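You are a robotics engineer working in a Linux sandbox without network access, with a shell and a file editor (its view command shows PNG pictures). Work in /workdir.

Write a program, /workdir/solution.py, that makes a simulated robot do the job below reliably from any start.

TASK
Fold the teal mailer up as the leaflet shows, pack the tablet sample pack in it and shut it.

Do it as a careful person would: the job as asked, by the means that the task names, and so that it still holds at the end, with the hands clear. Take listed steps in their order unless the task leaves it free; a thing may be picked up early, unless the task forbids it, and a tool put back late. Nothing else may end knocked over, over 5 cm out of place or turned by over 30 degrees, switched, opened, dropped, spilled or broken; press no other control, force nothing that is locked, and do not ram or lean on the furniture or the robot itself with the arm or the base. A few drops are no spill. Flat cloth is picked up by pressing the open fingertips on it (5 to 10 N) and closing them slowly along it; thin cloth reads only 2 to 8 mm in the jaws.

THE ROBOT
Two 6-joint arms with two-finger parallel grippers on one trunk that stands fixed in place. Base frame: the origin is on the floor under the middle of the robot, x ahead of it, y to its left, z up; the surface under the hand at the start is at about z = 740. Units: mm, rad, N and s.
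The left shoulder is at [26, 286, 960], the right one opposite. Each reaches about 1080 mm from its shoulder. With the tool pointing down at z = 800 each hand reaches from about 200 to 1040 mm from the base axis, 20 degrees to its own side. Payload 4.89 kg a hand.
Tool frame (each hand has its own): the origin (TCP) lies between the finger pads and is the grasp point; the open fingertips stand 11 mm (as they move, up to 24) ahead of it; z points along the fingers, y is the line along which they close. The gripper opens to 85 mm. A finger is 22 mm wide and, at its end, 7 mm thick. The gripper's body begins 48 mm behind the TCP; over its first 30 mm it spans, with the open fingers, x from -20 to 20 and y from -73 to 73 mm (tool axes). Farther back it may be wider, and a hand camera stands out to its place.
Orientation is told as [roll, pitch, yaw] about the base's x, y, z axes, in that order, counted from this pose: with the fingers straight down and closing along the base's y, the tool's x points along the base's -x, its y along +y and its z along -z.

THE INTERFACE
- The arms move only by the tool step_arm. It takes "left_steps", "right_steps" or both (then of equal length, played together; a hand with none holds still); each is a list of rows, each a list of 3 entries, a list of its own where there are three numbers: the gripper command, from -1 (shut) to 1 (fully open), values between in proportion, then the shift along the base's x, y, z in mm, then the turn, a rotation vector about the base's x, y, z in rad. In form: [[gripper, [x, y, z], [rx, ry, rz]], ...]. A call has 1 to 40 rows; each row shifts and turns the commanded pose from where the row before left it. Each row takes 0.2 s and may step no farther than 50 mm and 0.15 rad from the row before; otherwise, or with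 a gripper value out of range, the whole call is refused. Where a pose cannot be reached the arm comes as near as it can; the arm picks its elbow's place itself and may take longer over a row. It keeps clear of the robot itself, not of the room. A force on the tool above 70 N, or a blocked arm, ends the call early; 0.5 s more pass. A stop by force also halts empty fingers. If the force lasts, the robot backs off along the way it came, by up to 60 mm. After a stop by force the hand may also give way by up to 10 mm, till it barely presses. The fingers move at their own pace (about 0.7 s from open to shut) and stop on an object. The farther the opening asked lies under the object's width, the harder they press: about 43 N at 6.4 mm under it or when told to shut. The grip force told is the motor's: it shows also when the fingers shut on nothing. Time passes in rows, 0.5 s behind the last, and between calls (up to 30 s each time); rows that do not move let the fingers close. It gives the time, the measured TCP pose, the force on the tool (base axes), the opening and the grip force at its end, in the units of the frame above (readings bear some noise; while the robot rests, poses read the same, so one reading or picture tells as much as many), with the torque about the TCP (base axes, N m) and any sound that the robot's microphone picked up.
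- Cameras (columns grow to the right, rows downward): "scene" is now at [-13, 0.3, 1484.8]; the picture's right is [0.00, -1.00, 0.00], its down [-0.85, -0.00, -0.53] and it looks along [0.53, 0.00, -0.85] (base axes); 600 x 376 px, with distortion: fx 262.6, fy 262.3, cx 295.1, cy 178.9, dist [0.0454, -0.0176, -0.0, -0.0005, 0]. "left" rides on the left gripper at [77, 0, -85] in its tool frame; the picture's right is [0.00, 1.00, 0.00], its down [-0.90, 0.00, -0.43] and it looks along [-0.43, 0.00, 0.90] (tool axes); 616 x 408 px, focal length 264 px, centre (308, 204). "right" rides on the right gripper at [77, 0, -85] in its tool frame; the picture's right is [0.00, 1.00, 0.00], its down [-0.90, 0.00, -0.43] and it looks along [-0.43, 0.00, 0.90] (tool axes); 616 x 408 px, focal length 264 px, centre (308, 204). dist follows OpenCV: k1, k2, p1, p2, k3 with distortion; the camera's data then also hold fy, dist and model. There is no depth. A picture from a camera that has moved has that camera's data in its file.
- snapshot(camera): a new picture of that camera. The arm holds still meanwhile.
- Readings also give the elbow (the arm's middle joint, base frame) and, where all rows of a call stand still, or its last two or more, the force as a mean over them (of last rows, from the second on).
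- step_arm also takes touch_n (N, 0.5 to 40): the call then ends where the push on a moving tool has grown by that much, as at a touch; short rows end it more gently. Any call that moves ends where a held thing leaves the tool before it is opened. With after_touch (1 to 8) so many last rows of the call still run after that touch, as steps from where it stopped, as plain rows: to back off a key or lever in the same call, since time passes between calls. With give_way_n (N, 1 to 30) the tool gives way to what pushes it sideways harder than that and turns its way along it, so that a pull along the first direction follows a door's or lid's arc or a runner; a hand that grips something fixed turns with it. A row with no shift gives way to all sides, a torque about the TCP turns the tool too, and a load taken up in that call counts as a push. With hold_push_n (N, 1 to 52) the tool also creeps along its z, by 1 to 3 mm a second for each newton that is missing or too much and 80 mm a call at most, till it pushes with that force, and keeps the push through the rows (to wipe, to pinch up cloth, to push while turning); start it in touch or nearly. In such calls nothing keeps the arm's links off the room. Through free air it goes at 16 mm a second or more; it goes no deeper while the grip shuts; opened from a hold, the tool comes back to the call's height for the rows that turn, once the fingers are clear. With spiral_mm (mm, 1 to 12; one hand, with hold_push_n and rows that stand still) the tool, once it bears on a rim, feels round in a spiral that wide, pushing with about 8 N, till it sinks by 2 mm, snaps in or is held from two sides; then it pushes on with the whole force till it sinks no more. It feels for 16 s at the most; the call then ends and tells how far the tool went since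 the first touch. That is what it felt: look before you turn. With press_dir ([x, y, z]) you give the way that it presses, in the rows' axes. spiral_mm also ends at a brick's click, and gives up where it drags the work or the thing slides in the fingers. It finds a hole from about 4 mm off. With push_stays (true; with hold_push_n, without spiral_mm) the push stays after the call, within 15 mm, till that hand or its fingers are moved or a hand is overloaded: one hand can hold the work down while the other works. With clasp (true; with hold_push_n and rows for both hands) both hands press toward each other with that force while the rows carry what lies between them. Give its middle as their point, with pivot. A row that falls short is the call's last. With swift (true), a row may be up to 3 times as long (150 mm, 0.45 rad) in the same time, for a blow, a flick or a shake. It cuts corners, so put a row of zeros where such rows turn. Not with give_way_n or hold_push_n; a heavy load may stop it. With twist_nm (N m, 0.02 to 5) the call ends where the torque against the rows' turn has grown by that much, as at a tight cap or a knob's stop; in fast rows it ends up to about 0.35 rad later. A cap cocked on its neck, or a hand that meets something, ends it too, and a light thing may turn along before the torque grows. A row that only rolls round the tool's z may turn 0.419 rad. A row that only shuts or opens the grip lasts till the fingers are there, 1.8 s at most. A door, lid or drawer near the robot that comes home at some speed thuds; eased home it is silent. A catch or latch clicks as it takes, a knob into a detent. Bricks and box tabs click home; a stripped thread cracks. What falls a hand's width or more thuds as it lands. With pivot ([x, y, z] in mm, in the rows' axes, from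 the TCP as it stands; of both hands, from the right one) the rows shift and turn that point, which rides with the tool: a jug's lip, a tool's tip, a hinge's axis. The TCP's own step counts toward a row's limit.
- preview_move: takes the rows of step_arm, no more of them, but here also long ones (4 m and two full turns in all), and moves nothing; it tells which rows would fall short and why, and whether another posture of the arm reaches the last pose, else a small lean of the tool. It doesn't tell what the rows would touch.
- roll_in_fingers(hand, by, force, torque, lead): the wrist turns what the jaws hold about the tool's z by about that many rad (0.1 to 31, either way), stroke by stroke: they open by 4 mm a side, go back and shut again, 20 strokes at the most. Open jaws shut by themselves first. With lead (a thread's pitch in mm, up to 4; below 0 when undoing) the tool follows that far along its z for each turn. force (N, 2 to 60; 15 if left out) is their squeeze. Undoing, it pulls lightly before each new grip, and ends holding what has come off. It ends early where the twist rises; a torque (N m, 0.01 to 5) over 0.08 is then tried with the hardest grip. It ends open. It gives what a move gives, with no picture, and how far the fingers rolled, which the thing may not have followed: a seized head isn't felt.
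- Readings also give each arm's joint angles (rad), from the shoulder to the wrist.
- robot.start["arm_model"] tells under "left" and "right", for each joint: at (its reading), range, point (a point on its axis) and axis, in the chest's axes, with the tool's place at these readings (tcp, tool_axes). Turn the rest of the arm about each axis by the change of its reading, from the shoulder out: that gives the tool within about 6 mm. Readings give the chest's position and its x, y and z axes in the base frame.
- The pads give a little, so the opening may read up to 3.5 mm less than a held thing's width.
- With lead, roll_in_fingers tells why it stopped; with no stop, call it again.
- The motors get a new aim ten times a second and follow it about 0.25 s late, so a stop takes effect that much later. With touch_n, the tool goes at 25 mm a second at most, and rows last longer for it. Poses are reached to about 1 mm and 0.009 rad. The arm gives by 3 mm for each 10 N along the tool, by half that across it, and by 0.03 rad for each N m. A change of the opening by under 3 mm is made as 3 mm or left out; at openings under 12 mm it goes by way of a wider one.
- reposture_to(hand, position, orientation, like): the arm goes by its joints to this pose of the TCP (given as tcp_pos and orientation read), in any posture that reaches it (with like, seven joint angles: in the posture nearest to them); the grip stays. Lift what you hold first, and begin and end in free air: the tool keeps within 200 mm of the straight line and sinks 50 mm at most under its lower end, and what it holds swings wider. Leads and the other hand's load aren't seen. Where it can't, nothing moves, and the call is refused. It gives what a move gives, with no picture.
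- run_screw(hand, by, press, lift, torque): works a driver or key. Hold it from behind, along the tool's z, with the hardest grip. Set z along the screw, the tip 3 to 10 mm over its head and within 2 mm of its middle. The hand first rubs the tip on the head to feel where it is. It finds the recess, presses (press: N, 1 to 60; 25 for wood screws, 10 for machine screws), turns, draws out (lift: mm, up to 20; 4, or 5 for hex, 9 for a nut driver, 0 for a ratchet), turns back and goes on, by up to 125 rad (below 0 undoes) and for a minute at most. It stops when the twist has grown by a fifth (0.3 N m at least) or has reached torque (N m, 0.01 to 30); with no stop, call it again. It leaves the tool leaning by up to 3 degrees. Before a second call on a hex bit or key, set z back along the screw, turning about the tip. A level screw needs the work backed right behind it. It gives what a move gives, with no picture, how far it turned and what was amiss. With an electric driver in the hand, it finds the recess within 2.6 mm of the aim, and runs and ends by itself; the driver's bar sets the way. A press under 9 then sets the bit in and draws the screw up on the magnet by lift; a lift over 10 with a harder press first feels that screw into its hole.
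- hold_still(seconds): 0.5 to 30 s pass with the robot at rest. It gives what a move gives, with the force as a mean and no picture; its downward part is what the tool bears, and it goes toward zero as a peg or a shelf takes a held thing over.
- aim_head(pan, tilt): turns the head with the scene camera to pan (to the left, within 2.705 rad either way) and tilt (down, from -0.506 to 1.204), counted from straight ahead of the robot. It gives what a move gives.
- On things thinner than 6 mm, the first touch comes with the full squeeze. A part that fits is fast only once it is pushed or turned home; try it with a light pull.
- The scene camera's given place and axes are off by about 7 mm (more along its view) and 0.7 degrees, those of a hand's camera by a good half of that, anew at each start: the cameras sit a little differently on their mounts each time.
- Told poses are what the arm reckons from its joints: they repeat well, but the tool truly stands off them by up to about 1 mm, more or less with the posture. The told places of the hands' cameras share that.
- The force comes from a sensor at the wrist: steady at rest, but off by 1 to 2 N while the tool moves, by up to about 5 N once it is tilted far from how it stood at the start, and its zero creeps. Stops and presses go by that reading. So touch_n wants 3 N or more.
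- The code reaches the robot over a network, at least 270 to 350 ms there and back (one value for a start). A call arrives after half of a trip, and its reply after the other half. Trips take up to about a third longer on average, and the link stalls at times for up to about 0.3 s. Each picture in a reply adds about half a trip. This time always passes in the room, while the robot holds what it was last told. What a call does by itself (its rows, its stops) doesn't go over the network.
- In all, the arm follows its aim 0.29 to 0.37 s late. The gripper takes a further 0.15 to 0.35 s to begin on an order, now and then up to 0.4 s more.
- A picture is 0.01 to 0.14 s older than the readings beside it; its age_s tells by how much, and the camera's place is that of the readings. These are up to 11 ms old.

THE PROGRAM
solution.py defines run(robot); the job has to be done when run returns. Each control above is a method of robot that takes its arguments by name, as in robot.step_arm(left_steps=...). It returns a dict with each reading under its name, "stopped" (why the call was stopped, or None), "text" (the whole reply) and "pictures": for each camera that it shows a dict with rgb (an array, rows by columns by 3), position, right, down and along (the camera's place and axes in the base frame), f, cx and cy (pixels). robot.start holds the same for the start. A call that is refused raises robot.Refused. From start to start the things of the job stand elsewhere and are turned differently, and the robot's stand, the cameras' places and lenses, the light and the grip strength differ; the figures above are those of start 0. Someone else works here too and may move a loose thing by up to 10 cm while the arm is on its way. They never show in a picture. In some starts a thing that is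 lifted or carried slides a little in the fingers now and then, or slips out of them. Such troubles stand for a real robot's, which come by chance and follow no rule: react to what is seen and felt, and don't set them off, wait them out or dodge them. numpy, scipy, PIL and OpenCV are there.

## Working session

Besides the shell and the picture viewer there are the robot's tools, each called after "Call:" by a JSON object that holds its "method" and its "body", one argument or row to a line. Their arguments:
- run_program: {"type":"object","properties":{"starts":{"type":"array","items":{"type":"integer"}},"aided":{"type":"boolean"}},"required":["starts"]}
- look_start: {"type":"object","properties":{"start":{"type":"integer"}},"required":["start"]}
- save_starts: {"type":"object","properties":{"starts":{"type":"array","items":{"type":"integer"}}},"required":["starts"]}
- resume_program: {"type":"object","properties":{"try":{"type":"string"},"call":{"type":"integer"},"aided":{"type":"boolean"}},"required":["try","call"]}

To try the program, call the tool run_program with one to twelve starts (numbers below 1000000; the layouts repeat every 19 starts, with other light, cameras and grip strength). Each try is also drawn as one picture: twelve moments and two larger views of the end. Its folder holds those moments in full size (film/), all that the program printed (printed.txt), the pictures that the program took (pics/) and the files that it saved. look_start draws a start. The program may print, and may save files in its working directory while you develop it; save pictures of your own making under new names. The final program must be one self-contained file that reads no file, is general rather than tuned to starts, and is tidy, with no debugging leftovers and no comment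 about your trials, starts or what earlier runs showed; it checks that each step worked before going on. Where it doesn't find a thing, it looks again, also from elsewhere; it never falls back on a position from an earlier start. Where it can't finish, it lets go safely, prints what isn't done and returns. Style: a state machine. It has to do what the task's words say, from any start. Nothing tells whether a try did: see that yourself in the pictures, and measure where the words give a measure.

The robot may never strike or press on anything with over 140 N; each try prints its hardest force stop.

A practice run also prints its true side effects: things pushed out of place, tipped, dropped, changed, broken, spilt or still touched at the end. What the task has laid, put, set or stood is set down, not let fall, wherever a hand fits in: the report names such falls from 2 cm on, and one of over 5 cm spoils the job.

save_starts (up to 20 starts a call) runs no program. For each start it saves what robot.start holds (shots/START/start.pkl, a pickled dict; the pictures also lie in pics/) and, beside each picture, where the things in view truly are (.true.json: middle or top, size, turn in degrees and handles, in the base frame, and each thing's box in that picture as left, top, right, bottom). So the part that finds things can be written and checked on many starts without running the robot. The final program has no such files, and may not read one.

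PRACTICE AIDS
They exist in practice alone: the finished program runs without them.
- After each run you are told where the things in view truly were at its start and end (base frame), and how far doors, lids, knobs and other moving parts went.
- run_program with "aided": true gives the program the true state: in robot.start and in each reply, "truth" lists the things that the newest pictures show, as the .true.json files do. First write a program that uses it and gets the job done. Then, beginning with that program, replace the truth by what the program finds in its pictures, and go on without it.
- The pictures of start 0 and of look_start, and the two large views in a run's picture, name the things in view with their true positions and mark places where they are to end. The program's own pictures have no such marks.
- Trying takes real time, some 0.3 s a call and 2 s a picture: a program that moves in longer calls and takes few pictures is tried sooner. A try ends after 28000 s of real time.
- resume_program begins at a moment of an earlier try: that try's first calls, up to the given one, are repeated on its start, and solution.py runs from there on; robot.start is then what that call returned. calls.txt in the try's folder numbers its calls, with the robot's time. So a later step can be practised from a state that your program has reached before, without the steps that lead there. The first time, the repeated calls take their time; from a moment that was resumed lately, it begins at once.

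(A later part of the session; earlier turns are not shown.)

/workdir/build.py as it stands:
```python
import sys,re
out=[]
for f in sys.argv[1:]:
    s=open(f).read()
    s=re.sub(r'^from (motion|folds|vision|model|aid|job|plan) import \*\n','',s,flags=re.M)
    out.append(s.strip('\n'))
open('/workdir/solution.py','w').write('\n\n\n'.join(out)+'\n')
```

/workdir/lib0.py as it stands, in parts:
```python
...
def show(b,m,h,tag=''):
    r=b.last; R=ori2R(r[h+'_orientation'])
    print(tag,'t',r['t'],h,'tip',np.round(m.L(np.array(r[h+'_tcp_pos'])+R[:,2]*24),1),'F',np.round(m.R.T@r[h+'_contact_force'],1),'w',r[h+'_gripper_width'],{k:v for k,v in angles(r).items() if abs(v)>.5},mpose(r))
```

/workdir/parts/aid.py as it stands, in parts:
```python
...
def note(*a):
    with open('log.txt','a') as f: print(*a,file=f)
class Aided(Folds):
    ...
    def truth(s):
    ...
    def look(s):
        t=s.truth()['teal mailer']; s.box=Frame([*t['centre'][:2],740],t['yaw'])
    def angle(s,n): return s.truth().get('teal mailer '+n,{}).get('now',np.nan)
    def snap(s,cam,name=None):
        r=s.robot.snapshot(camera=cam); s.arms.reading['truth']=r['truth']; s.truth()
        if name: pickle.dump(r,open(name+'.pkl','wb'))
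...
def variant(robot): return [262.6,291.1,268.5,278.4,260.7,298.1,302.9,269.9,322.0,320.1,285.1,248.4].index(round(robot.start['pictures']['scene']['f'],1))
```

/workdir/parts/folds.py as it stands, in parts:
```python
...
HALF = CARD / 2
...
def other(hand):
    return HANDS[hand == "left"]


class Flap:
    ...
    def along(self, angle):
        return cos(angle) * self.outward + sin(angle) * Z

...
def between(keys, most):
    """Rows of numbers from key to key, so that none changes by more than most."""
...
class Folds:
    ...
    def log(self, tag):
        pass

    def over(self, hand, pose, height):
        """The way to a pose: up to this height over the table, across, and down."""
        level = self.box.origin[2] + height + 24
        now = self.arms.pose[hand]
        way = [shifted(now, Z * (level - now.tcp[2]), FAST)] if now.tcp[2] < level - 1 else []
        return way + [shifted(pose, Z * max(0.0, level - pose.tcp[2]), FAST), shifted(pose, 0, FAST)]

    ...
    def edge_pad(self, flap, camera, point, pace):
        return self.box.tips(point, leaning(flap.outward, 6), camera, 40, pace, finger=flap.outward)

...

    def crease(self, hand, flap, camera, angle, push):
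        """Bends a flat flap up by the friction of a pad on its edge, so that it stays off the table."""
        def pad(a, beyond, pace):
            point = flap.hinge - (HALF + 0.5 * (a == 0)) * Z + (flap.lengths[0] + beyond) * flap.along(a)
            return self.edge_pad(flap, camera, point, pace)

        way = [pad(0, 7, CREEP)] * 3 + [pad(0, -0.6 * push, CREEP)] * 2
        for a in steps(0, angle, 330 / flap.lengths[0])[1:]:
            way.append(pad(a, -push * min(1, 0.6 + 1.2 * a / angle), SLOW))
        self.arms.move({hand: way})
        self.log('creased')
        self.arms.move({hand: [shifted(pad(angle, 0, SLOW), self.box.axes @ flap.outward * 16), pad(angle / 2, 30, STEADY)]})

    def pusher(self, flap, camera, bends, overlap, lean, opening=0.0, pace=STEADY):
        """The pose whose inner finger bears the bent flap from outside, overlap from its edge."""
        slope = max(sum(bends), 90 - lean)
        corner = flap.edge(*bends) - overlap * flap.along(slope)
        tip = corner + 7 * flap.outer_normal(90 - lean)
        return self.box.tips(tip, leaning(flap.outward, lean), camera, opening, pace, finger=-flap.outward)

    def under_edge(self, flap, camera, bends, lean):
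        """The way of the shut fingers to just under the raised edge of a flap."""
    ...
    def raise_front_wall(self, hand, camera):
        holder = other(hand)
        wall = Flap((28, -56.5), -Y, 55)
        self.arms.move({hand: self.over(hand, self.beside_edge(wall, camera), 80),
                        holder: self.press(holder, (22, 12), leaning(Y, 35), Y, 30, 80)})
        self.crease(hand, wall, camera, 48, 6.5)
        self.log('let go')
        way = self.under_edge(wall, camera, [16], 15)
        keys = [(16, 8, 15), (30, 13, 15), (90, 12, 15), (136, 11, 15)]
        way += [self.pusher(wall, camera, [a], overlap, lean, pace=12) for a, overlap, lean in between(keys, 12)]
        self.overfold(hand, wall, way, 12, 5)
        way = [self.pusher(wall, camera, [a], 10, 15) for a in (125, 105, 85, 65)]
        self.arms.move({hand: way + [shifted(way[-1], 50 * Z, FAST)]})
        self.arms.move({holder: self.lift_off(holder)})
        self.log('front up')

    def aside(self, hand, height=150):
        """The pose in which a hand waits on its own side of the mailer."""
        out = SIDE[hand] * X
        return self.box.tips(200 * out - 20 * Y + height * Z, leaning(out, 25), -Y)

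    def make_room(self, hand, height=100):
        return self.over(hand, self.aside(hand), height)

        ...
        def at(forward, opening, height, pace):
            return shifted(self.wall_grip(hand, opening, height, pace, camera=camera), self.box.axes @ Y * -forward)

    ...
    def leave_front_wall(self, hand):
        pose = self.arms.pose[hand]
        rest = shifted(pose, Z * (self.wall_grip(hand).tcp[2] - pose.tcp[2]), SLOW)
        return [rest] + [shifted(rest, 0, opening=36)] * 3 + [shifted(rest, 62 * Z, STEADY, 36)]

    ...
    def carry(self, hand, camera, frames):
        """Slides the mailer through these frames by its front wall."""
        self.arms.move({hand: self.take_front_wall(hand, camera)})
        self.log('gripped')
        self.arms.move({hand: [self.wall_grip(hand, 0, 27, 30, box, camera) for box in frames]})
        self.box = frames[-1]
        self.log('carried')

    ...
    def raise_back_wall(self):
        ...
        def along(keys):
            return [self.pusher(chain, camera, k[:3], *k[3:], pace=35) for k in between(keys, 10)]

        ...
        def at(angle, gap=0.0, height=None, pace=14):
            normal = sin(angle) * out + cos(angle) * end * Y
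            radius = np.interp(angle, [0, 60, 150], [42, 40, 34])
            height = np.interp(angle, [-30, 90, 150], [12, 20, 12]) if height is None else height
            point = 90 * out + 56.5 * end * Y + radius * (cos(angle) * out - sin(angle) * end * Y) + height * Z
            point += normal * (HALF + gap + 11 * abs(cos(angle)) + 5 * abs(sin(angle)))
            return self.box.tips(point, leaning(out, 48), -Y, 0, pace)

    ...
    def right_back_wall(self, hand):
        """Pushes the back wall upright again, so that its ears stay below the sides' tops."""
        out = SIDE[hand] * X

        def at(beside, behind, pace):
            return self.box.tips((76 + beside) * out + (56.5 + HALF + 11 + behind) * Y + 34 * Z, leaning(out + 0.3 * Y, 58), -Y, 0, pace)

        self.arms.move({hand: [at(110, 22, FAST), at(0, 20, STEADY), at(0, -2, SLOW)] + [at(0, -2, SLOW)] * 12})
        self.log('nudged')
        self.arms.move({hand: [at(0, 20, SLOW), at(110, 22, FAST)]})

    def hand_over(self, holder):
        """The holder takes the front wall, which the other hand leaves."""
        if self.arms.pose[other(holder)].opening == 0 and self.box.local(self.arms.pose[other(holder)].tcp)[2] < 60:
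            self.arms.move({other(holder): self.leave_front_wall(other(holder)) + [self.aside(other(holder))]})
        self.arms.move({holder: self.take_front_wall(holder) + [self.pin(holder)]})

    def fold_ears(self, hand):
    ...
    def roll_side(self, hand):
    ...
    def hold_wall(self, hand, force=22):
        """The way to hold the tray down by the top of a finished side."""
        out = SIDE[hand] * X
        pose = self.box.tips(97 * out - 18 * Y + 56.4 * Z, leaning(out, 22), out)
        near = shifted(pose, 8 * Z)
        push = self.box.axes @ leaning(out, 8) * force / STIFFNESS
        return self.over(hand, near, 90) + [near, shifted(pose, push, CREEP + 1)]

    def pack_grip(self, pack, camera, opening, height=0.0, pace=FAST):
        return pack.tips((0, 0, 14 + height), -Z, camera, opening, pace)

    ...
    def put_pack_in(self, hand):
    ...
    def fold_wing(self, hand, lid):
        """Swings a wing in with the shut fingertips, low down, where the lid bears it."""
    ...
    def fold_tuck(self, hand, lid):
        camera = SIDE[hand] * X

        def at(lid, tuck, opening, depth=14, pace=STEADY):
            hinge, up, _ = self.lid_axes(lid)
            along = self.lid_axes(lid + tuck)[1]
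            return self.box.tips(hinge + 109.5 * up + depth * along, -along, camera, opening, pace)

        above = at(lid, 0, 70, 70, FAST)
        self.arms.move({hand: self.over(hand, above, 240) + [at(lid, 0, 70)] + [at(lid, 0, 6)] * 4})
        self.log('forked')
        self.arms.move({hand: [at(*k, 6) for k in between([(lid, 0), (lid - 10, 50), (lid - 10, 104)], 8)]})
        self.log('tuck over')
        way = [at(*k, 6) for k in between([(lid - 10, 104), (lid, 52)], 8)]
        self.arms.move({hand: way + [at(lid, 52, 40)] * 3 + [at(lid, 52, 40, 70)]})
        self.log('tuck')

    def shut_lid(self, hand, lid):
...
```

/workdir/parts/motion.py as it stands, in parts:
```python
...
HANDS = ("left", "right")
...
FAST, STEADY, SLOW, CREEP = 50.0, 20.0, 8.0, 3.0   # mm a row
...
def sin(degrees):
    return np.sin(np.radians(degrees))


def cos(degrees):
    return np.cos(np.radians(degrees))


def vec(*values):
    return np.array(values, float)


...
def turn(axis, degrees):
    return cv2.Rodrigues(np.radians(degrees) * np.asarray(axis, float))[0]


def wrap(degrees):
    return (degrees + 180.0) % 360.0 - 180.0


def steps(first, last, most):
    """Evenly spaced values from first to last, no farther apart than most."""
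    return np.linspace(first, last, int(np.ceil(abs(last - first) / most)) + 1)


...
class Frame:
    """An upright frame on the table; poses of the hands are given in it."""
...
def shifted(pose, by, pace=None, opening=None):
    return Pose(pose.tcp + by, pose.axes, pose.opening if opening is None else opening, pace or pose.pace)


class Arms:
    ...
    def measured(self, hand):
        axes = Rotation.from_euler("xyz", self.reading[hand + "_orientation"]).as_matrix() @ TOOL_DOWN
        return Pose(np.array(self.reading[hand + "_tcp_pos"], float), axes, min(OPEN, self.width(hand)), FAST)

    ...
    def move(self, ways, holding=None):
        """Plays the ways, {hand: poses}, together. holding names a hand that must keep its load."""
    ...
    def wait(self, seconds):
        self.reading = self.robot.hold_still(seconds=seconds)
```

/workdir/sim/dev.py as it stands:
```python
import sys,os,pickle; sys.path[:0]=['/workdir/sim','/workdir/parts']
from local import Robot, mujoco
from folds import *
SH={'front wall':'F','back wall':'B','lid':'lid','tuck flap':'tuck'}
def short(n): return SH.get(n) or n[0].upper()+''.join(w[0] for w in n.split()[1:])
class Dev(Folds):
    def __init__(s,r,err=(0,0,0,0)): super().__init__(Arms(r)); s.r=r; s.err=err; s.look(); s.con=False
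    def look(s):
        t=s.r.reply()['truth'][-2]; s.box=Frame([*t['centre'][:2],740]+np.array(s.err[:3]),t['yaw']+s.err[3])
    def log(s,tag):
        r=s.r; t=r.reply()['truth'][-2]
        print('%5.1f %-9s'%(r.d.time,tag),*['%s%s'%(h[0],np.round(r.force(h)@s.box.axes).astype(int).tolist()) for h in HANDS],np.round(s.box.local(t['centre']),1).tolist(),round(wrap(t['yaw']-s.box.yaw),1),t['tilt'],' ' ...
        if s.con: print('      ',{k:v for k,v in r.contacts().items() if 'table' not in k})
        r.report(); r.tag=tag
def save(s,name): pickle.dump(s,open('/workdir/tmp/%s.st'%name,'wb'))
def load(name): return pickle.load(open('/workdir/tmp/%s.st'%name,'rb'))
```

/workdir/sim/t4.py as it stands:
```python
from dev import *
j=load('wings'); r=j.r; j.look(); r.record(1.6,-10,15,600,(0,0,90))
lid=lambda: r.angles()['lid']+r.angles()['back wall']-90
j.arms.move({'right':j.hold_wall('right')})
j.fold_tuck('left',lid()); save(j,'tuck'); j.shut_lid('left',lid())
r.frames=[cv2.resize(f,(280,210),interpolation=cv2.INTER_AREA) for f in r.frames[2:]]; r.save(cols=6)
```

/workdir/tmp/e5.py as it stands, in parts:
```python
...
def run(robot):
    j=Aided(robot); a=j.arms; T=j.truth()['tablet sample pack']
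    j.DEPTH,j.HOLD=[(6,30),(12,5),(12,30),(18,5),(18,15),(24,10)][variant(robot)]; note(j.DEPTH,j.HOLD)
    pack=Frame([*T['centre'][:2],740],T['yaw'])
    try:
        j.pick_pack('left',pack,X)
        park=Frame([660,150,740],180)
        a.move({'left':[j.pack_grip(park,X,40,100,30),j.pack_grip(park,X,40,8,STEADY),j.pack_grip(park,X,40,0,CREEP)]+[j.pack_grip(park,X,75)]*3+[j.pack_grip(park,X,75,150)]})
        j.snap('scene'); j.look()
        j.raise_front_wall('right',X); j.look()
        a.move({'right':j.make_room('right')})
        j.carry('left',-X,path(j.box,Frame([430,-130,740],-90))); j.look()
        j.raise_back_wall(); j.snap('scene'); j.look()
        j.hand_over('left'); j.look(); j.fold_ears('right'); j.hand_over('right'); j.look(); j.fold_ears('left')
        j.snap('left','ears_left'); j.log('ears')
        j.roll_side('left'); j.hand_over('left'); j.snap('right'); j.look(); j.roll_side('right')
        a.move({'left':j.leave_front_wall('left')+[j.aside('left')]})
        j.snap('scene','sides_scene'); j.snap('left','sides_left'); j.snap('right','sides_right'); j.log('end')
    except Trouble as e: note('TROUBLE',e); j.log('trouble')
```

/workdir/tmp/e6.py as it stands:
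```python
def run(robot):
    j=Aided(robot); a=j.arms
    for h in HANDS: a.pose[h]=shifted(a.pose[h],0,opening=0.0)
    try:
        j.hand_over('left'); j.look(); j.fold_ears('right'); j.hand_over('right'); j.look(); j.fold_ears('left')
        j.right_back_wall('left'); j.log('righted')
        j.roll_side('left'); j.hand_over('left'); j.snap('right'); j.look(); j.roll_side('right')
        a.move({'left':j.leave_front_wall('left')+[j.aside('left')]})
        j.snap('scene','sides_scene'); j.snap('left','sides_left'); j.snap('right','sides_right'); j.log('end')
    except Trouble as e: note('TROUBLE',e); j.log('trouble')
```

View /workdir/tmp/a.png

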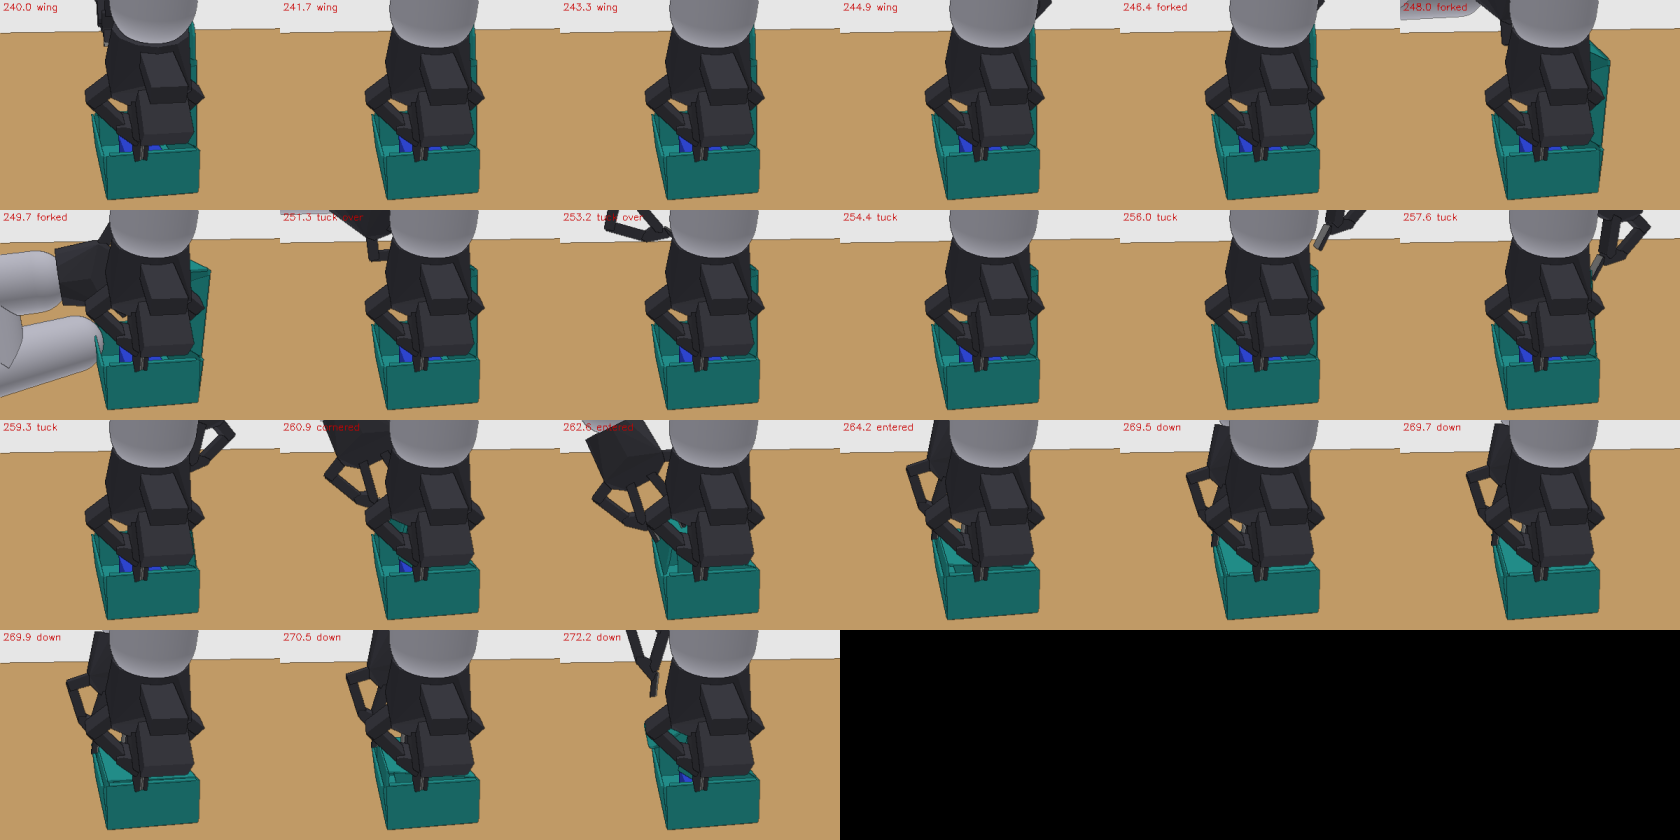

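```bash
cd /workdir && python - <<'E'
s=open('parts/folds.py').read()
s=s.replace('''between([(lid, 0), (lid - 10, 50), (lid - 10, 104)], 8)''','''between([(lid, 0), (-12, 40), (-30, 75), (-32, 94)], 8)''')
s=s.replace('''        way = [at(*k, 6) for k in between([(lid - 10, 104), (lid, 52)], 8)]
        self.arms.move({hand: way + [at(lid, 52, 40)] * 3 + [at(lid, 52, 40, 70)]})''','''        way = [at(*k, 6) for k in between([(-32, 94), (-12, 48)], 8)]
        self.arms.move({hand: way + [at(-12, 48, 40)] * 3 + [at(-12, 48, 40, 70)]})''')
a=s.index('    def crease'); b=s.index('    def pusher')
s=s[:a]+'''    def crease(self, hand, flap, camera, angle, push):
        """Bends a flat flap up by the friction of a pad on its edge, so that it stays off the table."""
        def pad(a, beyond, pace, lift=0.0):
            point = flap.hinge + (lift - HALF) * Z + (flap.lengths[0] + beyond) * flap.along(a)
            return self.edge_pad(flap, camera, point, pace)

        self.arms.move({hand: [pad(0, 7, CREEP)] + [pad(0, 7, CREEP, -3)] * 2})
        self.log('table')
        level = np.clip(self.arms.measured(hand).tcp[2] - pad(0, 7, CREEP).tcp[2], -3, 3) - 0.3
        self.arms.move({hand: [pad(0, 7, CREEP, level)] + [pad(0, -3, CREEP, level)] * 2})
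        self.log('edge')
        edge = np.clip(self.box.axes @ flap.outward @ (self.arms.measured(hand).tcp - pad(0, 0, CREEP).tcp), -3, 5)
        self.log('%.1f %.1f' % (level, edge))
        way = [pad(0, edge - 0.7 * push, CREEP, level)] * 2
        for a in steps(0, angle, 330 / flap.lengths[0])[1:]:
            way.append(pad(a, edge - push * min(1, 0.7 + a / angle), SLOW, level))
        self.arms.move({hand: way})
        self.log('creased')
        self.arms.move({hand: [shifted(pad(angle, 0, SLOW), self.box.axes @ flap.outward * 16), pad(angle / 2, 30, STEADY)]})

'''+s[b:]
s=s.replace("self.crease(hand, wall, camera, 48, 6.5)","self.crease(hand, wall, camera, 48, 6)")
open('parts/folds.py','w').write(s)
E
cd sim; F='s/ R[fb]e=[0-9]*//g;s/ L[fb]e=[0-9]*//g;s/ [LR]\(ow\|wt\|iw\)=90//g'; sed -i 's/^r.frames=.*//; s/; r.record([^)]*))//' t4.py; python t4.py 2>&1 | sed "$F" | cut -c1-260; cat t0.py;  python t0.py "(0,0,0,0)" 2>&1 | head -12| cut -c1-200
```

```text
246.0 forked    l[0, 0, 0] r[1, 0, 26] [-0.2, 0.0, 1.3] 0.0 0.1 F=85 B=91 Rlw=92 Llw=93
249.5 tuck over l[0, -1, 9] r[1, 0, 26] [-0.3, -0.1, 1.2] 0.1 0.1 F=85 B=84 lid=-15 tuck=79 Rlw=92 Llw=93
   ! l link | tuck flap 0.9; l follower | tuck flap 2.5
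252.8 tuck      l[0, 0, 0] r[1, 0, 26] [-0.5, 0.0, 1.3] 0.0 0.1 F=85 B=90 tuck=40 Rlw=92 Llw=93
   ! l link | tuck flap 0.9
258.5 cornered  l[0, 0, 5] r[0, 0, 25] [-0.6, 0.0, 1.2] 0.0 0.1 F=85 B=91 lid=9 tuck=114 Rlw=92 Llw=93
261.4 entered   l[1, -3, 2] r[2, 0, 26] [0.0, 0.2, 1.2] 0.0 0.1 F=85 B=91 lid=69 tuck=114 Rlw=92 Llw=93
264.9 down      l[0, 0, 2] r[1, 0, 26] [-0.1, 0.2, 1.3] 0.0 0.1 F=85 B=91 lid=91 tuck=88 Rlw=92 Llw=93
271.6 shut      l[0, 0, 0] r[1, 0, 26] [-0.3, 0.2, 1.3] 0.0 0.1 F=85 B=91 lid=53 tuck=69 Rlw=92 Llw=93
from dev import *
import sys
e=eval(sys.argv[1])
r=Robot((440,-100),-90); r.preset({'front wall':82}); j=Dev(r,e)
j.arms.move({'left':j.take_front_wall('left'),'right':[j.aside('right')]})
j.raise_back_wall()
  8.6 tilted    l[1, 0, 3] r[0, 0, 0] [-1.7, -0.1, 21.9] 0.0 8.5 F=90 Low=2 Lwt=4 Liw=2
 15.8 under     l[0, 0, 37] r[0, 0, 0] [-6.2, 2.3, 1.3] -0.3 0.0 F=84 B=3 lid=3
 19.1 raised    l[0, 0, 37] r[0, 1, -1] [-6.3, 2.3, 1.3] -0.3 0.0 F=84 B=76 lid=10
 26.9 hold      l[0, 1, 36] r[0, 0, 0] [-6.4, 2.4, 1.4] -0.2 0.0 F=84 B=35 Lwt=-1 Liw=1
 34.2 over      l[0, 0, 36] r[0, 7, 17] [-6.5, 2.0, 1.3] -0.3 0.0 F=80 B=156 Rbe=-20 Lbe=-20 Lwt=-1 Liw=1
 42.2 held      l[-1, 2, 35] r[0, 8, 16] [-6.8, 2.3, 1.3] -0.3 0.0 F=79 B=156 Rbe=-21 Lbe=-20 Lwt=-1 Liw=1
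 44.9 back up   l[0, 0, 36] r[0, 0, 0] [-6.7, 1.8, 1.4] -0.3 0.0 F=79 B=97 Rbe=-5 Lbe=-5 Lwt=-1 Liw=1
```

```bash
cd /workdir && cat > tmp/e7.py <<'E'
def path(a,b,n=None):
    ca,cb=a.point((0,45,0)),b.point((0,45,0)); d=wrap(b.yaw-a.yaw)
    n=int(max(abs(d)/6,np.linalg.norm(cb-ca)/25,1))+1
    return [Frame(ca+(cb-ca)*t-turn(Z,a.yaw+d*t)@vec(0,45,0),a.yaw+d*t) for t in np.linspace(0,1,n+1)[1:]]
def getpack(j):
    j.snap('left'); T=j.truth()['tablet sample pack']; note('pack',T['centre'],T['yaw']); return Frame([*T['centre'][:2],740],T['yaw'])
def camera(pack): return max((X,-X),key=lambda c:-(pack.axes@c)@vec(cos(-30),sin(-30),0))
def pick(j,lift):
    a=j.arms
    for _ in range(3):
        pack=getpack(j); c=camera(pack); a.move({'left':j.over('left',j.pack_grip(pack,c,80,60),110)})
        again=getpack(j)
        if np.linalg.norm(again.origin-pack.origin)<3: break
    a.move({'left':[j.pack_grip(pack,c,80,25,STEADY),j.pack_grip(pack,c,80,0,SLOW)]+[j.pack_grip(pack,c,40)]*4+[j.pack_grip(pack,c,40,lift,STEADY)]}); j.log('picked')
    return c
def finish(j):
    a=j.arms
    lid=lambda: j.angle('lid')+j.angle('back wall')-90
    pick(j,12); j.put_pack_in('left'); j.snap('left'); note(j.truth()['tablet sample pack'])
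    a.move({'right':j.make_room('right')})
    for h in HANDS:
        j.look(); j.hand_over(other(h)); j.snap(h); j.look(); j.fold_wing(h,lid())
    a.move({'left':j.leave_front_wall('left')+[j.aside('left')]}); j.snap('scene','wings_scene'); j.snap('left','wings_left'); j.look()
    a.move({'right':j.hold_wall('right')})
    j.fold_tuck('left',lid()); j.snap('scene','tuck_scene'); j.log('tuck'); j.shut_lid('left',lid())
    a.move({h:j.make_room(h) for h in HANDS}); a.wait(3)
    j.snap('scene','shut_scene'); j.snap('left','shut_left'); j.log('end')
def run(robot):
    j=Aided(robot); a=j.arms
    j.DEPTH,nudge=[(22,1),(20,1),(24,1),(22,0)][variant(robot)]; note(j.DEPTH,nudge)
    try:
        c=pick(j,12)
        park=Frame([640,170,740],180)
        a.move({'left':[j.pack_grip(park,X,40,12,30),j.pack_grip(park,X,40,0,CREEP)]+[j.pack_grip(park,X,75)]*3+[j.pack_grip(park,X,75,150)]})
        j.snap('scene'); j.look()
        j.raise_front_wall('right',X); j.look()
        a.move({'right':j.make_room('right')})
        j.carry('left',-X,path(j.box,Frame([430,-130,740],-90))); j.look()
        j.raise_back_wall(); j.snap('scene','walls_scene'); j.look()
        j.hand_over('left'); j.look(); j.fold_ears('right'); j.hand_over('right'); j.look(); j.fold_ears('left')
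        j.snap('left','ears_left'); j.log('ears')
        if nudge: j.right_back_wall('left')
        j.roll_side('left'); j.hand_over('left'); j.snap('right'); j.look(); j.roll_side('right')
        a.move({'left':j.leave_front_wall('left')+[j.aside('left')]})
        j.snap('scene','sides_scene'); j.snap('left','sides_left'); j.snap('right','sides_right'); j.log('sides')
        if min(j.angle('left outer wall'),j.angle('right outer wall'))>80: finish(j)
    except Trouble as e: note('TROUBLE',e); j.log('trouble')
E
python build.py parts/motion.py parts/folds.py parts/aid.py tmp/e7.py
cat > tmp/show.sh <<'E'
#!/bin/bash
# show.sh run start [from] : condensed log
sed -n "/${3:-.}/,\$p" /workdir/runs/$1_start$2/log.txt | sed 's/ e[0-9]* / /g; s/, /,/g' | cut -c1-${4:-200}
E
chmod +x tmp/show.sh
```

```text
(no output)
```

Call:
{"method": "run_program", "body": {
  "starts": [0,19,38,57],
  "aided": true
}}

```text
start 0: the program ran to its end; ended at 244 s after 71 calls; force stops 0; side effects: none; picture: runs/024_start0/film.png
truly, at the start (base frame, mm): teal mailer middle [462.0, -131.0, 741.0], turned -58.0 degrees; tablet sample pack middle [451.0, 106.0, 754.0], turned -131.0 degrees; teal mailer inside top [465.0, -129.0, 743.0], turned -58.0 degrees; teal mailer left lid wing middle [549.0, 45.0, 741.0], turned to 0.0 degrees (shut 90.0, open 0.0); teal mailer tuck flap middle [669.0, 0.0, 741.0], turned to -0.0 degrees (shut 90.0, open 0.0); teal mailer right inner wall middle [559.0, -285.0, 741.0], turned to 0.0 degrees (shut 90.0, open 0.0); teal mailer right wall top middle [543.0, -260.0, 741.0], turned to 0.0 degrees (shut 90.0, open 0.0); teal mailer lid middle [602.0, -42.0, 741.0], turned to -0.0 degrees (shut 90.0, open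 0.0); yellow plug middle [470.0, -544.0, 747.0], turned 0.0 degrees; teal mailer right front ear middle [453.0, -272.0, 741.0], turned to -0.0 degrees (shut 90.0, open 0.0); teal mailer right outer wall middle [526.0, -234.0, 741.0], turned to -0.0 degrees (shut 90.0, open 0.0); teal mailer left back ear middle [470.0, 10.0, 741.0], turned to 0.0 degrees (shut 90.0, open 0.0); teal mailer right back ear middle [593.0, -184.0, 741.0], turned to 0.0 degrees (shut 90.0, open 0.0); green plug middle [390.0, -544.0, 747.0], turned 0.0 degrees; red plug middle [430.0, -588.0, 747.0], turned 0.0 degrees; teal mailer back wall middle [533.0, -86.0, 741.0], turned to -0.0 degrees (shut 90.0, open 0.0)
truly, at the end (base frame, mm): teal mailer middle [429.0, -126.0, 741.0], turned -90.0 degrees; tablet sample pack middle [640.0, 169.0, 754.0], turned -180.0 degrees; teal mailer inside top [433.0, -126.0, 743.0], turned -90.0 degrees; teal mailer left lid wing middle [492.0, -24.0, 852.0], turned to 0.5 degrees (shut 90.0, open 0.0); teal mailer right lid wing middle [492.0, -228.0, 852.0], turned to 0.0 degrees (shut 90.0, open 0.0); teal mailer left inner wall middle [429.0, -21.0, 807.0], turned to 33.5 degrees (shut 90.0, open 0.0); teal mailer left wall top middle [429.0, 1.0, 787.0], turned to 57.5 degrees (shut 90.0, open 0.0); teal mailer right inner wall middle [429.0, -231.0, 807.0], turned to 34.1 degrees (shut 90.0, open 0.0); teal mailer right wall top middle [429.0, -253.0, 788.0], turned to 57.1 degrees (shut 90.0, open 0.0); teal mailer left outer wall middle [429.0, -15.0, 763.0], turned to 50.5 degrees (shut 90.0, open 0.0); teal mailer right outer wall middle [429.0, -237.0, 763.0], turned to 50.8 degrees (shut 90.0, open 0.0); teal mailer left front ear middle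 [394.0, -35.0, 770.0], turned to 88.5 degrees (shut 90.0, open 0.0); teal mailer right front ear middle [394.0, -217.0, 770.0], turned to 87.6 degrees (shut 90.0, open 0.0); teal mailer left back ear middle [462.0, -34.0, 769.0], turned to 84.6 degrees (shut 90.0, open 0.0); teal mailer right back ear middle [462.0, -218.0, 769.0], turned to 85.1 degrees (shut 90.0, open 0.0); teal mailer tuck flap middle [497.0, -126.0, 930.0], turned to 0.9 degrees (shut 90.0, open 0.0)
truly, parts that move: teal mailer left lid wing turns from 90 (shut) to 0 (open) degrees: 0 at the start, 0 to 0.9 on the way, 0.5 at the end; teal mailer tuck flap turns from 90 (shut) to 0 (open) degrees: -0 at the start, -0 to 1 on the way, 0.9 at the end; teal mailer right inner wall turns from 90 (shut) to 0 (open) degrees: 0 at the start, 0 to 59.3 on the way, 34.1 at the end; teal mailer right wall top turns from 90 (shut) to 0 (open) degrees: 0 at the start, -0.1 to 99.5 on the way, 57.1 at the end; teal mailer lid turns from 90 (shut) to 0 (open) degrees: -0 at the start, -1.6 to 10.8 on the way, -0.3 at the end; teal mailer right front ear turns from 90 (shut) to 0 (open) degrees: -0 at the start, -17.9 to 154 on the way, 87.6 at the end; teal mailer right outer wall turns from 90 (shut) to 0 (open) degrees: -0 at the start, -0 to 90.4 on the way, 50.8 at the end; teal mailer left back ear turns from 90 (shut) to 0 (open) degrees: 0 at the start, -57 to 149.2 on the way, 84.6 at the end

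start 19: the program ran to its end; ended at 252 s after 71 calls; force stops 0; side effects: none; picture: runs/024_start19/film.png
truly, at the start (base frame, mm): teal mailer middle [462.0, -131.0, 741.0], turned -58.0 degrees; tablet sample pack middle [451.0, 106.0, 754.0], turned -131.0 degrees; teal mailer inside top [465.0, -129.0, 743.0], turned -58.0 degrees; teal mailer left lid wing middle [549.0, 45.0, 741.0], turned to 0.0 degrees (shut 90.0, open 0.0); teal mailer left back ear middle [470.0, 10.0, 741.0], turned to 0.0 degrees (shut 90.0, open 0.0); teal mailer lid middle [602.0, -42.0, 741.0], turned to -0.0 degrees (shut 90.0, open 0.0); teal mailer tuck flap middle [669.0, 0.0, 741.0], turned to -0.0 degrees (shut 90.0, open 0.0); teal mailer back wall middle [533.0, -86.0, 741.0], turned to -0.0 degrees (shut 90.0, open 0.0); teal mailer left wall top middle [381.0, -3.0, 741.0], turned to 0.0 degrees (shut 90.0, open 0.0); teal mailer left inner wall middle [364.0, 23.0, 741.0], turned to 0.0 degrees (shut 90.0, open 0.0); teal mailer left outer wall middle [397.0, -29.0, 741.0], turned to -0.0 degrees (shut 90.0, open 0.0); teal mailer right inner wall middle [559.0, -285.0, 741.0], turned to 0.0 degrees (shut 90.0, open 0.0); teal mailer right wall top middle [543.0, -260.0, 741.0], turned to 0.0 degrees (shut 90.0, open 0.0); teal mailer right outer wall middle [526.0, -234.0, 741.0], turned to -0.0 degrees (shut 90.0, open 0.0); teal mailer right front ear middle [453.0, -272.0, 741.0], turned to -0.0 degrees (shut 90.0, open 0.0); teal mailer right back ear middle [593.0, -184.0, 741.0], turned to 0.0 degrees (shut 90.0, open 0.0)
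truly, at the end (base frame, mm): teal mailer middle [431.0, -126.0, 741.0], turned -90.0 degrees; tablet sample pack middle [641.0, 170.0, 754.0], turned -180.0 degrees; teal mailer inside top [435.0, -126.0, 743.0], turned -90.0 degrees; teal mailer right lid wing middle [494.0, -228.0, 852.0], turned to 0.0 degrees (shut 90.0, open 0.0); teal mailer left lid wing middle [493.0, -24.0, 852.0], turned to 0.5 degrees (shut 90.0, open 0.0); teal mailer left inner wall middle [431.0, -20.0, 807.0], turned to 34.8 degrees (shut 90.0, open 0.0); teal mailer right inner wall middle [431.0, -230.0, 808.0], turned to 33.2 degrees (shut 90.0, open 0.0); teal mailer right wall top middle [431.0, -253.0, 788.0], turned to 57.6 degrees (shut 90.0, open 0.0); teal mailer left wall top middle [431.0, 2.0, 787.0], turned to 56.1 degrees (shut 90.0, open 0.0); teal mailer right outer wall middle [431.0, -237.0, 763.0], turned to 51.4 degrees (shut 90.0, open 0.0); teal mailer left outer wall middle [431.0, -15.0, 763.0], turned to 49.8 degrees (shut 90.0, open 0.0); teal mailer right front ear middle [396.0, -217.0, 771.0], turned to 88.3 degrees (shut 90.0, open 0.0); teal mailer left front ear middle [395.0, -36.0, 771.0], turned to 88.5 degrees (shut 90.0, open 0.0); teal mailer right back ear middle [464.0, -218.0, 769.0], turned to 86.0 degrees (shut 90.0, open 0.0); teal mailer left back ear middle [464.0, -34.0, 769.0], turned to 85.2 degrees (shut 90.0, open 0.0); teal mailer tuck flap middle [497.0, -126.0, 930.0], turned to 0.9 degrees (shut 90.0, open 0.0)
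truly, parts that move: teal mailer left lid wing turns from 90 (shut) to 0 (open) degrees: 0 at the start, 0 to 0.6 on the way, 0.5 at the end; teal mailer left back ear turns from 90 (shut) to 0 (open) degrees: 0 at the start, -51 to 149.4 on the way, 85.2 at the end; teal mailer lid turns from 90 (shut) to 0 (open) degrees: -0 at the start, -0.2 to 10.9 on the way, 0.2 at the end; teal mailer tuck flap turns from 90 (shut) to 0 (open) degrees: -0 at the start, -0 to 1 on the way, 0.9 at the end; teal mailer back wall turns from 90 (shut) to 0 (open) degrees: -0 at the start, -0 to 154.2 on the way, 86.8 at the end; teal mailer left wall top turns from 90 (shut) to 0 (open) degrees: 0 at the start, -0.6 to 98.2 on the way, 56.1 at the end; teal mailer left inner wall turns from 90 (shut) to 0 (open) degrees: 0 at the start, 0 to 62.6 on the way, 34.8 at the end; teal mailer left outer wall turns from 90 (shut) to 0 (open) degrees: -0 at the start, -0 to 90.5 on the way, 49.8 at the end

start 38: the program ran to its end; ended at 217 s after 71 calls; force stops 0; side effects: none; picture: runs/024_start38/film.png
truly, at the start (base frame, mm): teal mailer middle [462.0, -131.0, 741.0], turned -58.0 degrees; tablet sample pack middle [450.0, 107.0, 754.0], turned -131.0 degrees; teal mailer inside top [465.0, -129.0, 743.0], turned -58.0 degrees; teal mailer right inner wall middle [559.0, -285.0, 741.0], turned to 0.0 degrees (shut 90.0, open 0.0); teal mailer left lid wing middle [549.0, 45.0, 741.0], turned to 0.0 degrees (shut 90.0, open 0.0); teal mailer right wall top middle [543.0, -259.0, 741.0], turned to 0.0 degrees (shut 90.0, open 0.0); teal mailer right outer wall middle [526.0, -233.0, 741.0], turned to -0.0 degrees (shut 90.0, open 0.0);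 teal mailer right back ear middle [593.0, -184.0, 741.0], turned to 0.0 degrees (shut 90.0, open 0.0); teal mailer left back ear middle [470.0, 10.0, 741.0], turned to 0.0 degrees (shut 90.0, open 0.0); teal mailer right front ear middle [453.0, -272.0, 741.0], turned to -0.0 degrees (shut 90.0, open 0.0); teal mailer lid middle [602.0, -42.0, 741.0], turned to -0.0 degrees (shut 90.0, open 0.0); teal mailer tuck flap middle [669.0, 0.0, 741.0], turned to -0.0 degrees (shut 90.0, open 0.0); mailer leaflet middle [844.0, -129.0, 873.0], turned -81.0 degrees; teal mailer right lid wing middle [658.0, -128.0, 741.0], turned to 0.0 degrees (shut 90.0, open 0.0); teal mailer back wall middle [533.0, -86.0, 741.0], turned to -0.0 degrees (shut 90.0, open 0.0); teal mailer left wall top middle [381.0, -3.0, 741.0], turned to 0.0 degrees (shut 90.0, open 0.0)
truly, at the end (base frame, mm): teal mailer middle [463.0, -131.0, 742.0], turned -57.0 degrees; tablet sample pack middle [640.0, 170.0, 754.0], turned -180.0 degrees; teal mailer inside top [467.0, -129.0, 743.0], turned -57.0 degrees; teal mailer left inner wall middle [365.0, 23.0, 742.0], turned to 0.1 degrees (shut 90.0, open 0.0); teal mailer left wall top middle [382.0, -3.0, 742.0], turned to -0.2 degrees (shut 90.0, open 0.0); teal mailer left back ear middle [471.0, 10.0, 742.0], turned to 0.0 degrees (shut 90.0, open 0.0); teal mailer left outer wall middle [398.0, -29.0, 742.0], turned to 0.0 degrees (shut 90.0, open 0.0); teal mailer left lid wing middle [550.0, 46.0, 742.0], turned to -0.0 degrees (shut 90.0, open 0.0); teal mailer left front ear middle [332.0, -79.0, 743.0], turned to -0.0 degrees (shut 90.0, open 0.0); mailer leaflet middle [856.0, -127.0, 873.0], turned -80.0 degrees; teal mailer back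 wall middle [534.0, -85.0, 742.0], turned to 0.1 degrees (shut 90.0, open 0.0); teal mailer lid middle [604.0, -41.0, 742.0], turned to -0.1 degrees (shut 90.0, open 0.0); teal mailer right inner wall middle [562.0, -284.0, 742.0], turned to -0.0 degrees (shut 90.0, open 0.0); teal mailer front wall middle [393.0, -176.0, 743.0], turned to 2.2 degrees (shut 90.0, open 0.0)
truly, parts that move: teal mailer right inner wall turns from 90 (shut) to 0 (open) degrees: 0 at the start, 0 to 0 on the way, -0 at the end; teal mailer left lid wing turns from 90 (shut) to 0 (open) degrees: 0 at the start, 0 to 0 on the way, -0 at the end; teal mailer right wall top turns from 90 (shut) to 0 (open) degrees: 0 at the start, 0 to 0 on the way, -0 at the end; teal mailer right outer wall turns from 90 (shut) to 0 (open) degrees: -0 at the start, -0 to 0.5 on the way, 0.4 at the end; teal mailer right back ear turns from 90 (shut) to 0 (open) degrees: 0 at the start, 0 to 0 on the way, 0 at the end; teal mailer left back ear turns from 90 (shut) to 0 (open) degrees: 0 at the start, 0 to 0 on the way, 0 at the end; teal mailer right front ear turns from 90 (shut) to 0 (open) degrees: -0 at the start, -0 to -0 on the way, 0 at the end; teal mailer lid turns from 90 (shut) to 0 (open) degrees: -0 at the start, -0.1 to -0 on the way, -0.1 at the end

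start 57: the program ran to its end; ended at 228 s after 69 calls; force stops 0; side effects: none; picture: runs/024_start57/film.png
truly, at the start (base frame, mm): teal mailer middle [462.0, -131.0, 741.0], turned -58.0 degrees; tablet sample pack middle [451.0, 106.0, 754.0], turned -131.0 degrees; teal mailer inside top [465.0, -129.0, 743.0], turned -58.0 degrees; teal mailer right inner wall middle [559.0, -285.0, 741.0], turned to 0.0 degrees (shut 90.0, open 0.0); teal mailer right wall top middle [543.0, -260.0, 741.0], turned to 0.0 degrees (shut 90.0, open 0.0); teal mailer left lid wing middle [549.0, 45.0, 741.0], turned to 0.0 degrees (shut 90.0, open 0.0); teal mailer right outer wall middle [526.0, -234.0, 741.0], turned to -0.0 degrees (shut 90.0, open 0.0); teal mailer tuck flap middle [669.0, 0.0, 741.0], turned to -0.0 degrees (shut 90.0, open 0.0); yellow plug middle [470.0, -544.0, 747.0], turned 0.0 degrees; teal mailer right back ear middle [593.0, -184.0, 741.0], turned to 0.0 degrees (shut 90.0, open 0.0); teal mailer right front ear middle [453.0, -272.0, 741.0], turned to -0.0 degrees (shut 90.0, open 0.0); teal mailer lid middle [602.0, -42.0, 741.0], turned to -0.0 degrees (shut 90.0, open 0.0); teal mailer left back ear middle [470.0, 10.0, 741.0], turned to 0.0 degrees (shut 90.0, open 0.0); mailer leaflet middle [843.0, -129.0, 873.0], turned -81.0 degrees; teal mailer right lid wing middle [658.0, -128.0, 741.0], turned to 0.0 degrees (shut 90.0, open 0.0); red plug middle [430.0, -588.0, 747.0], turned 0.0 degrees
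truly, at the end (base frame, mm): teal mailer middle [431.0, -122.0, 741.0], turned -89.0 degrees; tablet sample pack middle [641.0, 169.0, 754.0], turned 180.0 degrees; teal mailer inside top [435.0, -122.0, 743.0], turned -89.0 degrees; teal mailer left inner wall middle [430.0, -16.0, 807.0], turned to 34.2 degrees (shut 90.0, open 0.0); teal mailer right lid wing middle [497.0, -223.0, 852.0], turned to 0.0 degrees (shut 90.0, open 0.0); teal mailer left lid wing middle [494.0, -19.0, 852.0], turned to 0.4 degrees (shut 90.0, open 0.0); teal mailer right inner wall middle [433.0, -227.0, 807.0], turned to 34.8 degrees (shut 90.0, open 0.0); teal mailer left wall top middle [429.0, 6.0, 787.0], turned to 56.1 degrees (shut 90.0, open 0.0); teal mailer right wall top middle [433.0, -249.0, 787.0], turned to 56.0 degrees (shut 90.0, open 0.0); teal mailer left outer wall middle [430.0, -11.0, 763.0], turned to 50.1 degrees (shut 90.0, open 0.0); teal mailer right outer wall middle [433.0, -233.0, 763.0], turned to 50.1 degrees (shut 90.0, open 0.0); teal mailer left front ear middle [395.0, -31.0, 770.0], turned to 87.2 degrees (shut 90.0, open 0.0); teal mailer right front ear middle [398.0, -213.0, 770.0], turned to 87.2 degrees (shut 90.0, open 0.0); teal mailer left back ear middle [464.0, -29.0, 769.0], turned to 84.9 degrees (shut 90.0, open 0.0); teal mailer right back ear middle [466.0, -213.0, 769.0], turned to 86.1 degrees (shut 90.0, open 0.0); teal mailer tuck flap middle [501.0, -121.0, 930.0], turned to 0.9 degrees (shut 90.0, open 0.0)
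truly, parts that move: teal mailer right inner wall turns from 90 (shut) to 0 (open) degrees: 0 at the start, 0 to 62.6 on the way, 34.8 at the end; teal mailer right wall top turns from 90 (shut) to 0 (open) degrees: 0 at the start, 0 to 98.4 on the way, 56 at the end; teal mailer left lid wing turns from 90 (shut) to 0 (open) degrees: 0 at the start, 0 to 0.7 on the way, 0.4 at the end; teal mailer right outer wall turns from 90 (shut) to 0 (open) degrees: -0 at the start, -0 to 90.5 on the way, 50.1 at the end; teal mailer tuck flap turns from 90 (shut) to 0 (open) degrees: -0 at the start, -0 to 1 on the way, 0.9 at the end; teal mailer right back ear turns from 90 (shut) to 0 (open) degrees: 0 at the start, -59.6 to 151.4 on the way, 86.1 at the end; teal mailer right front ear turns from 90 (shut) to 0 (open) degrees: -0 at the start, -18.4 to 153.3 on the way, 87.2 at the end; teal mailer lid turns from 90 (shut) to 0 (open) degrees: -0 at the start, -2.5 to 10.8 on the way, -0.3 at the end
```

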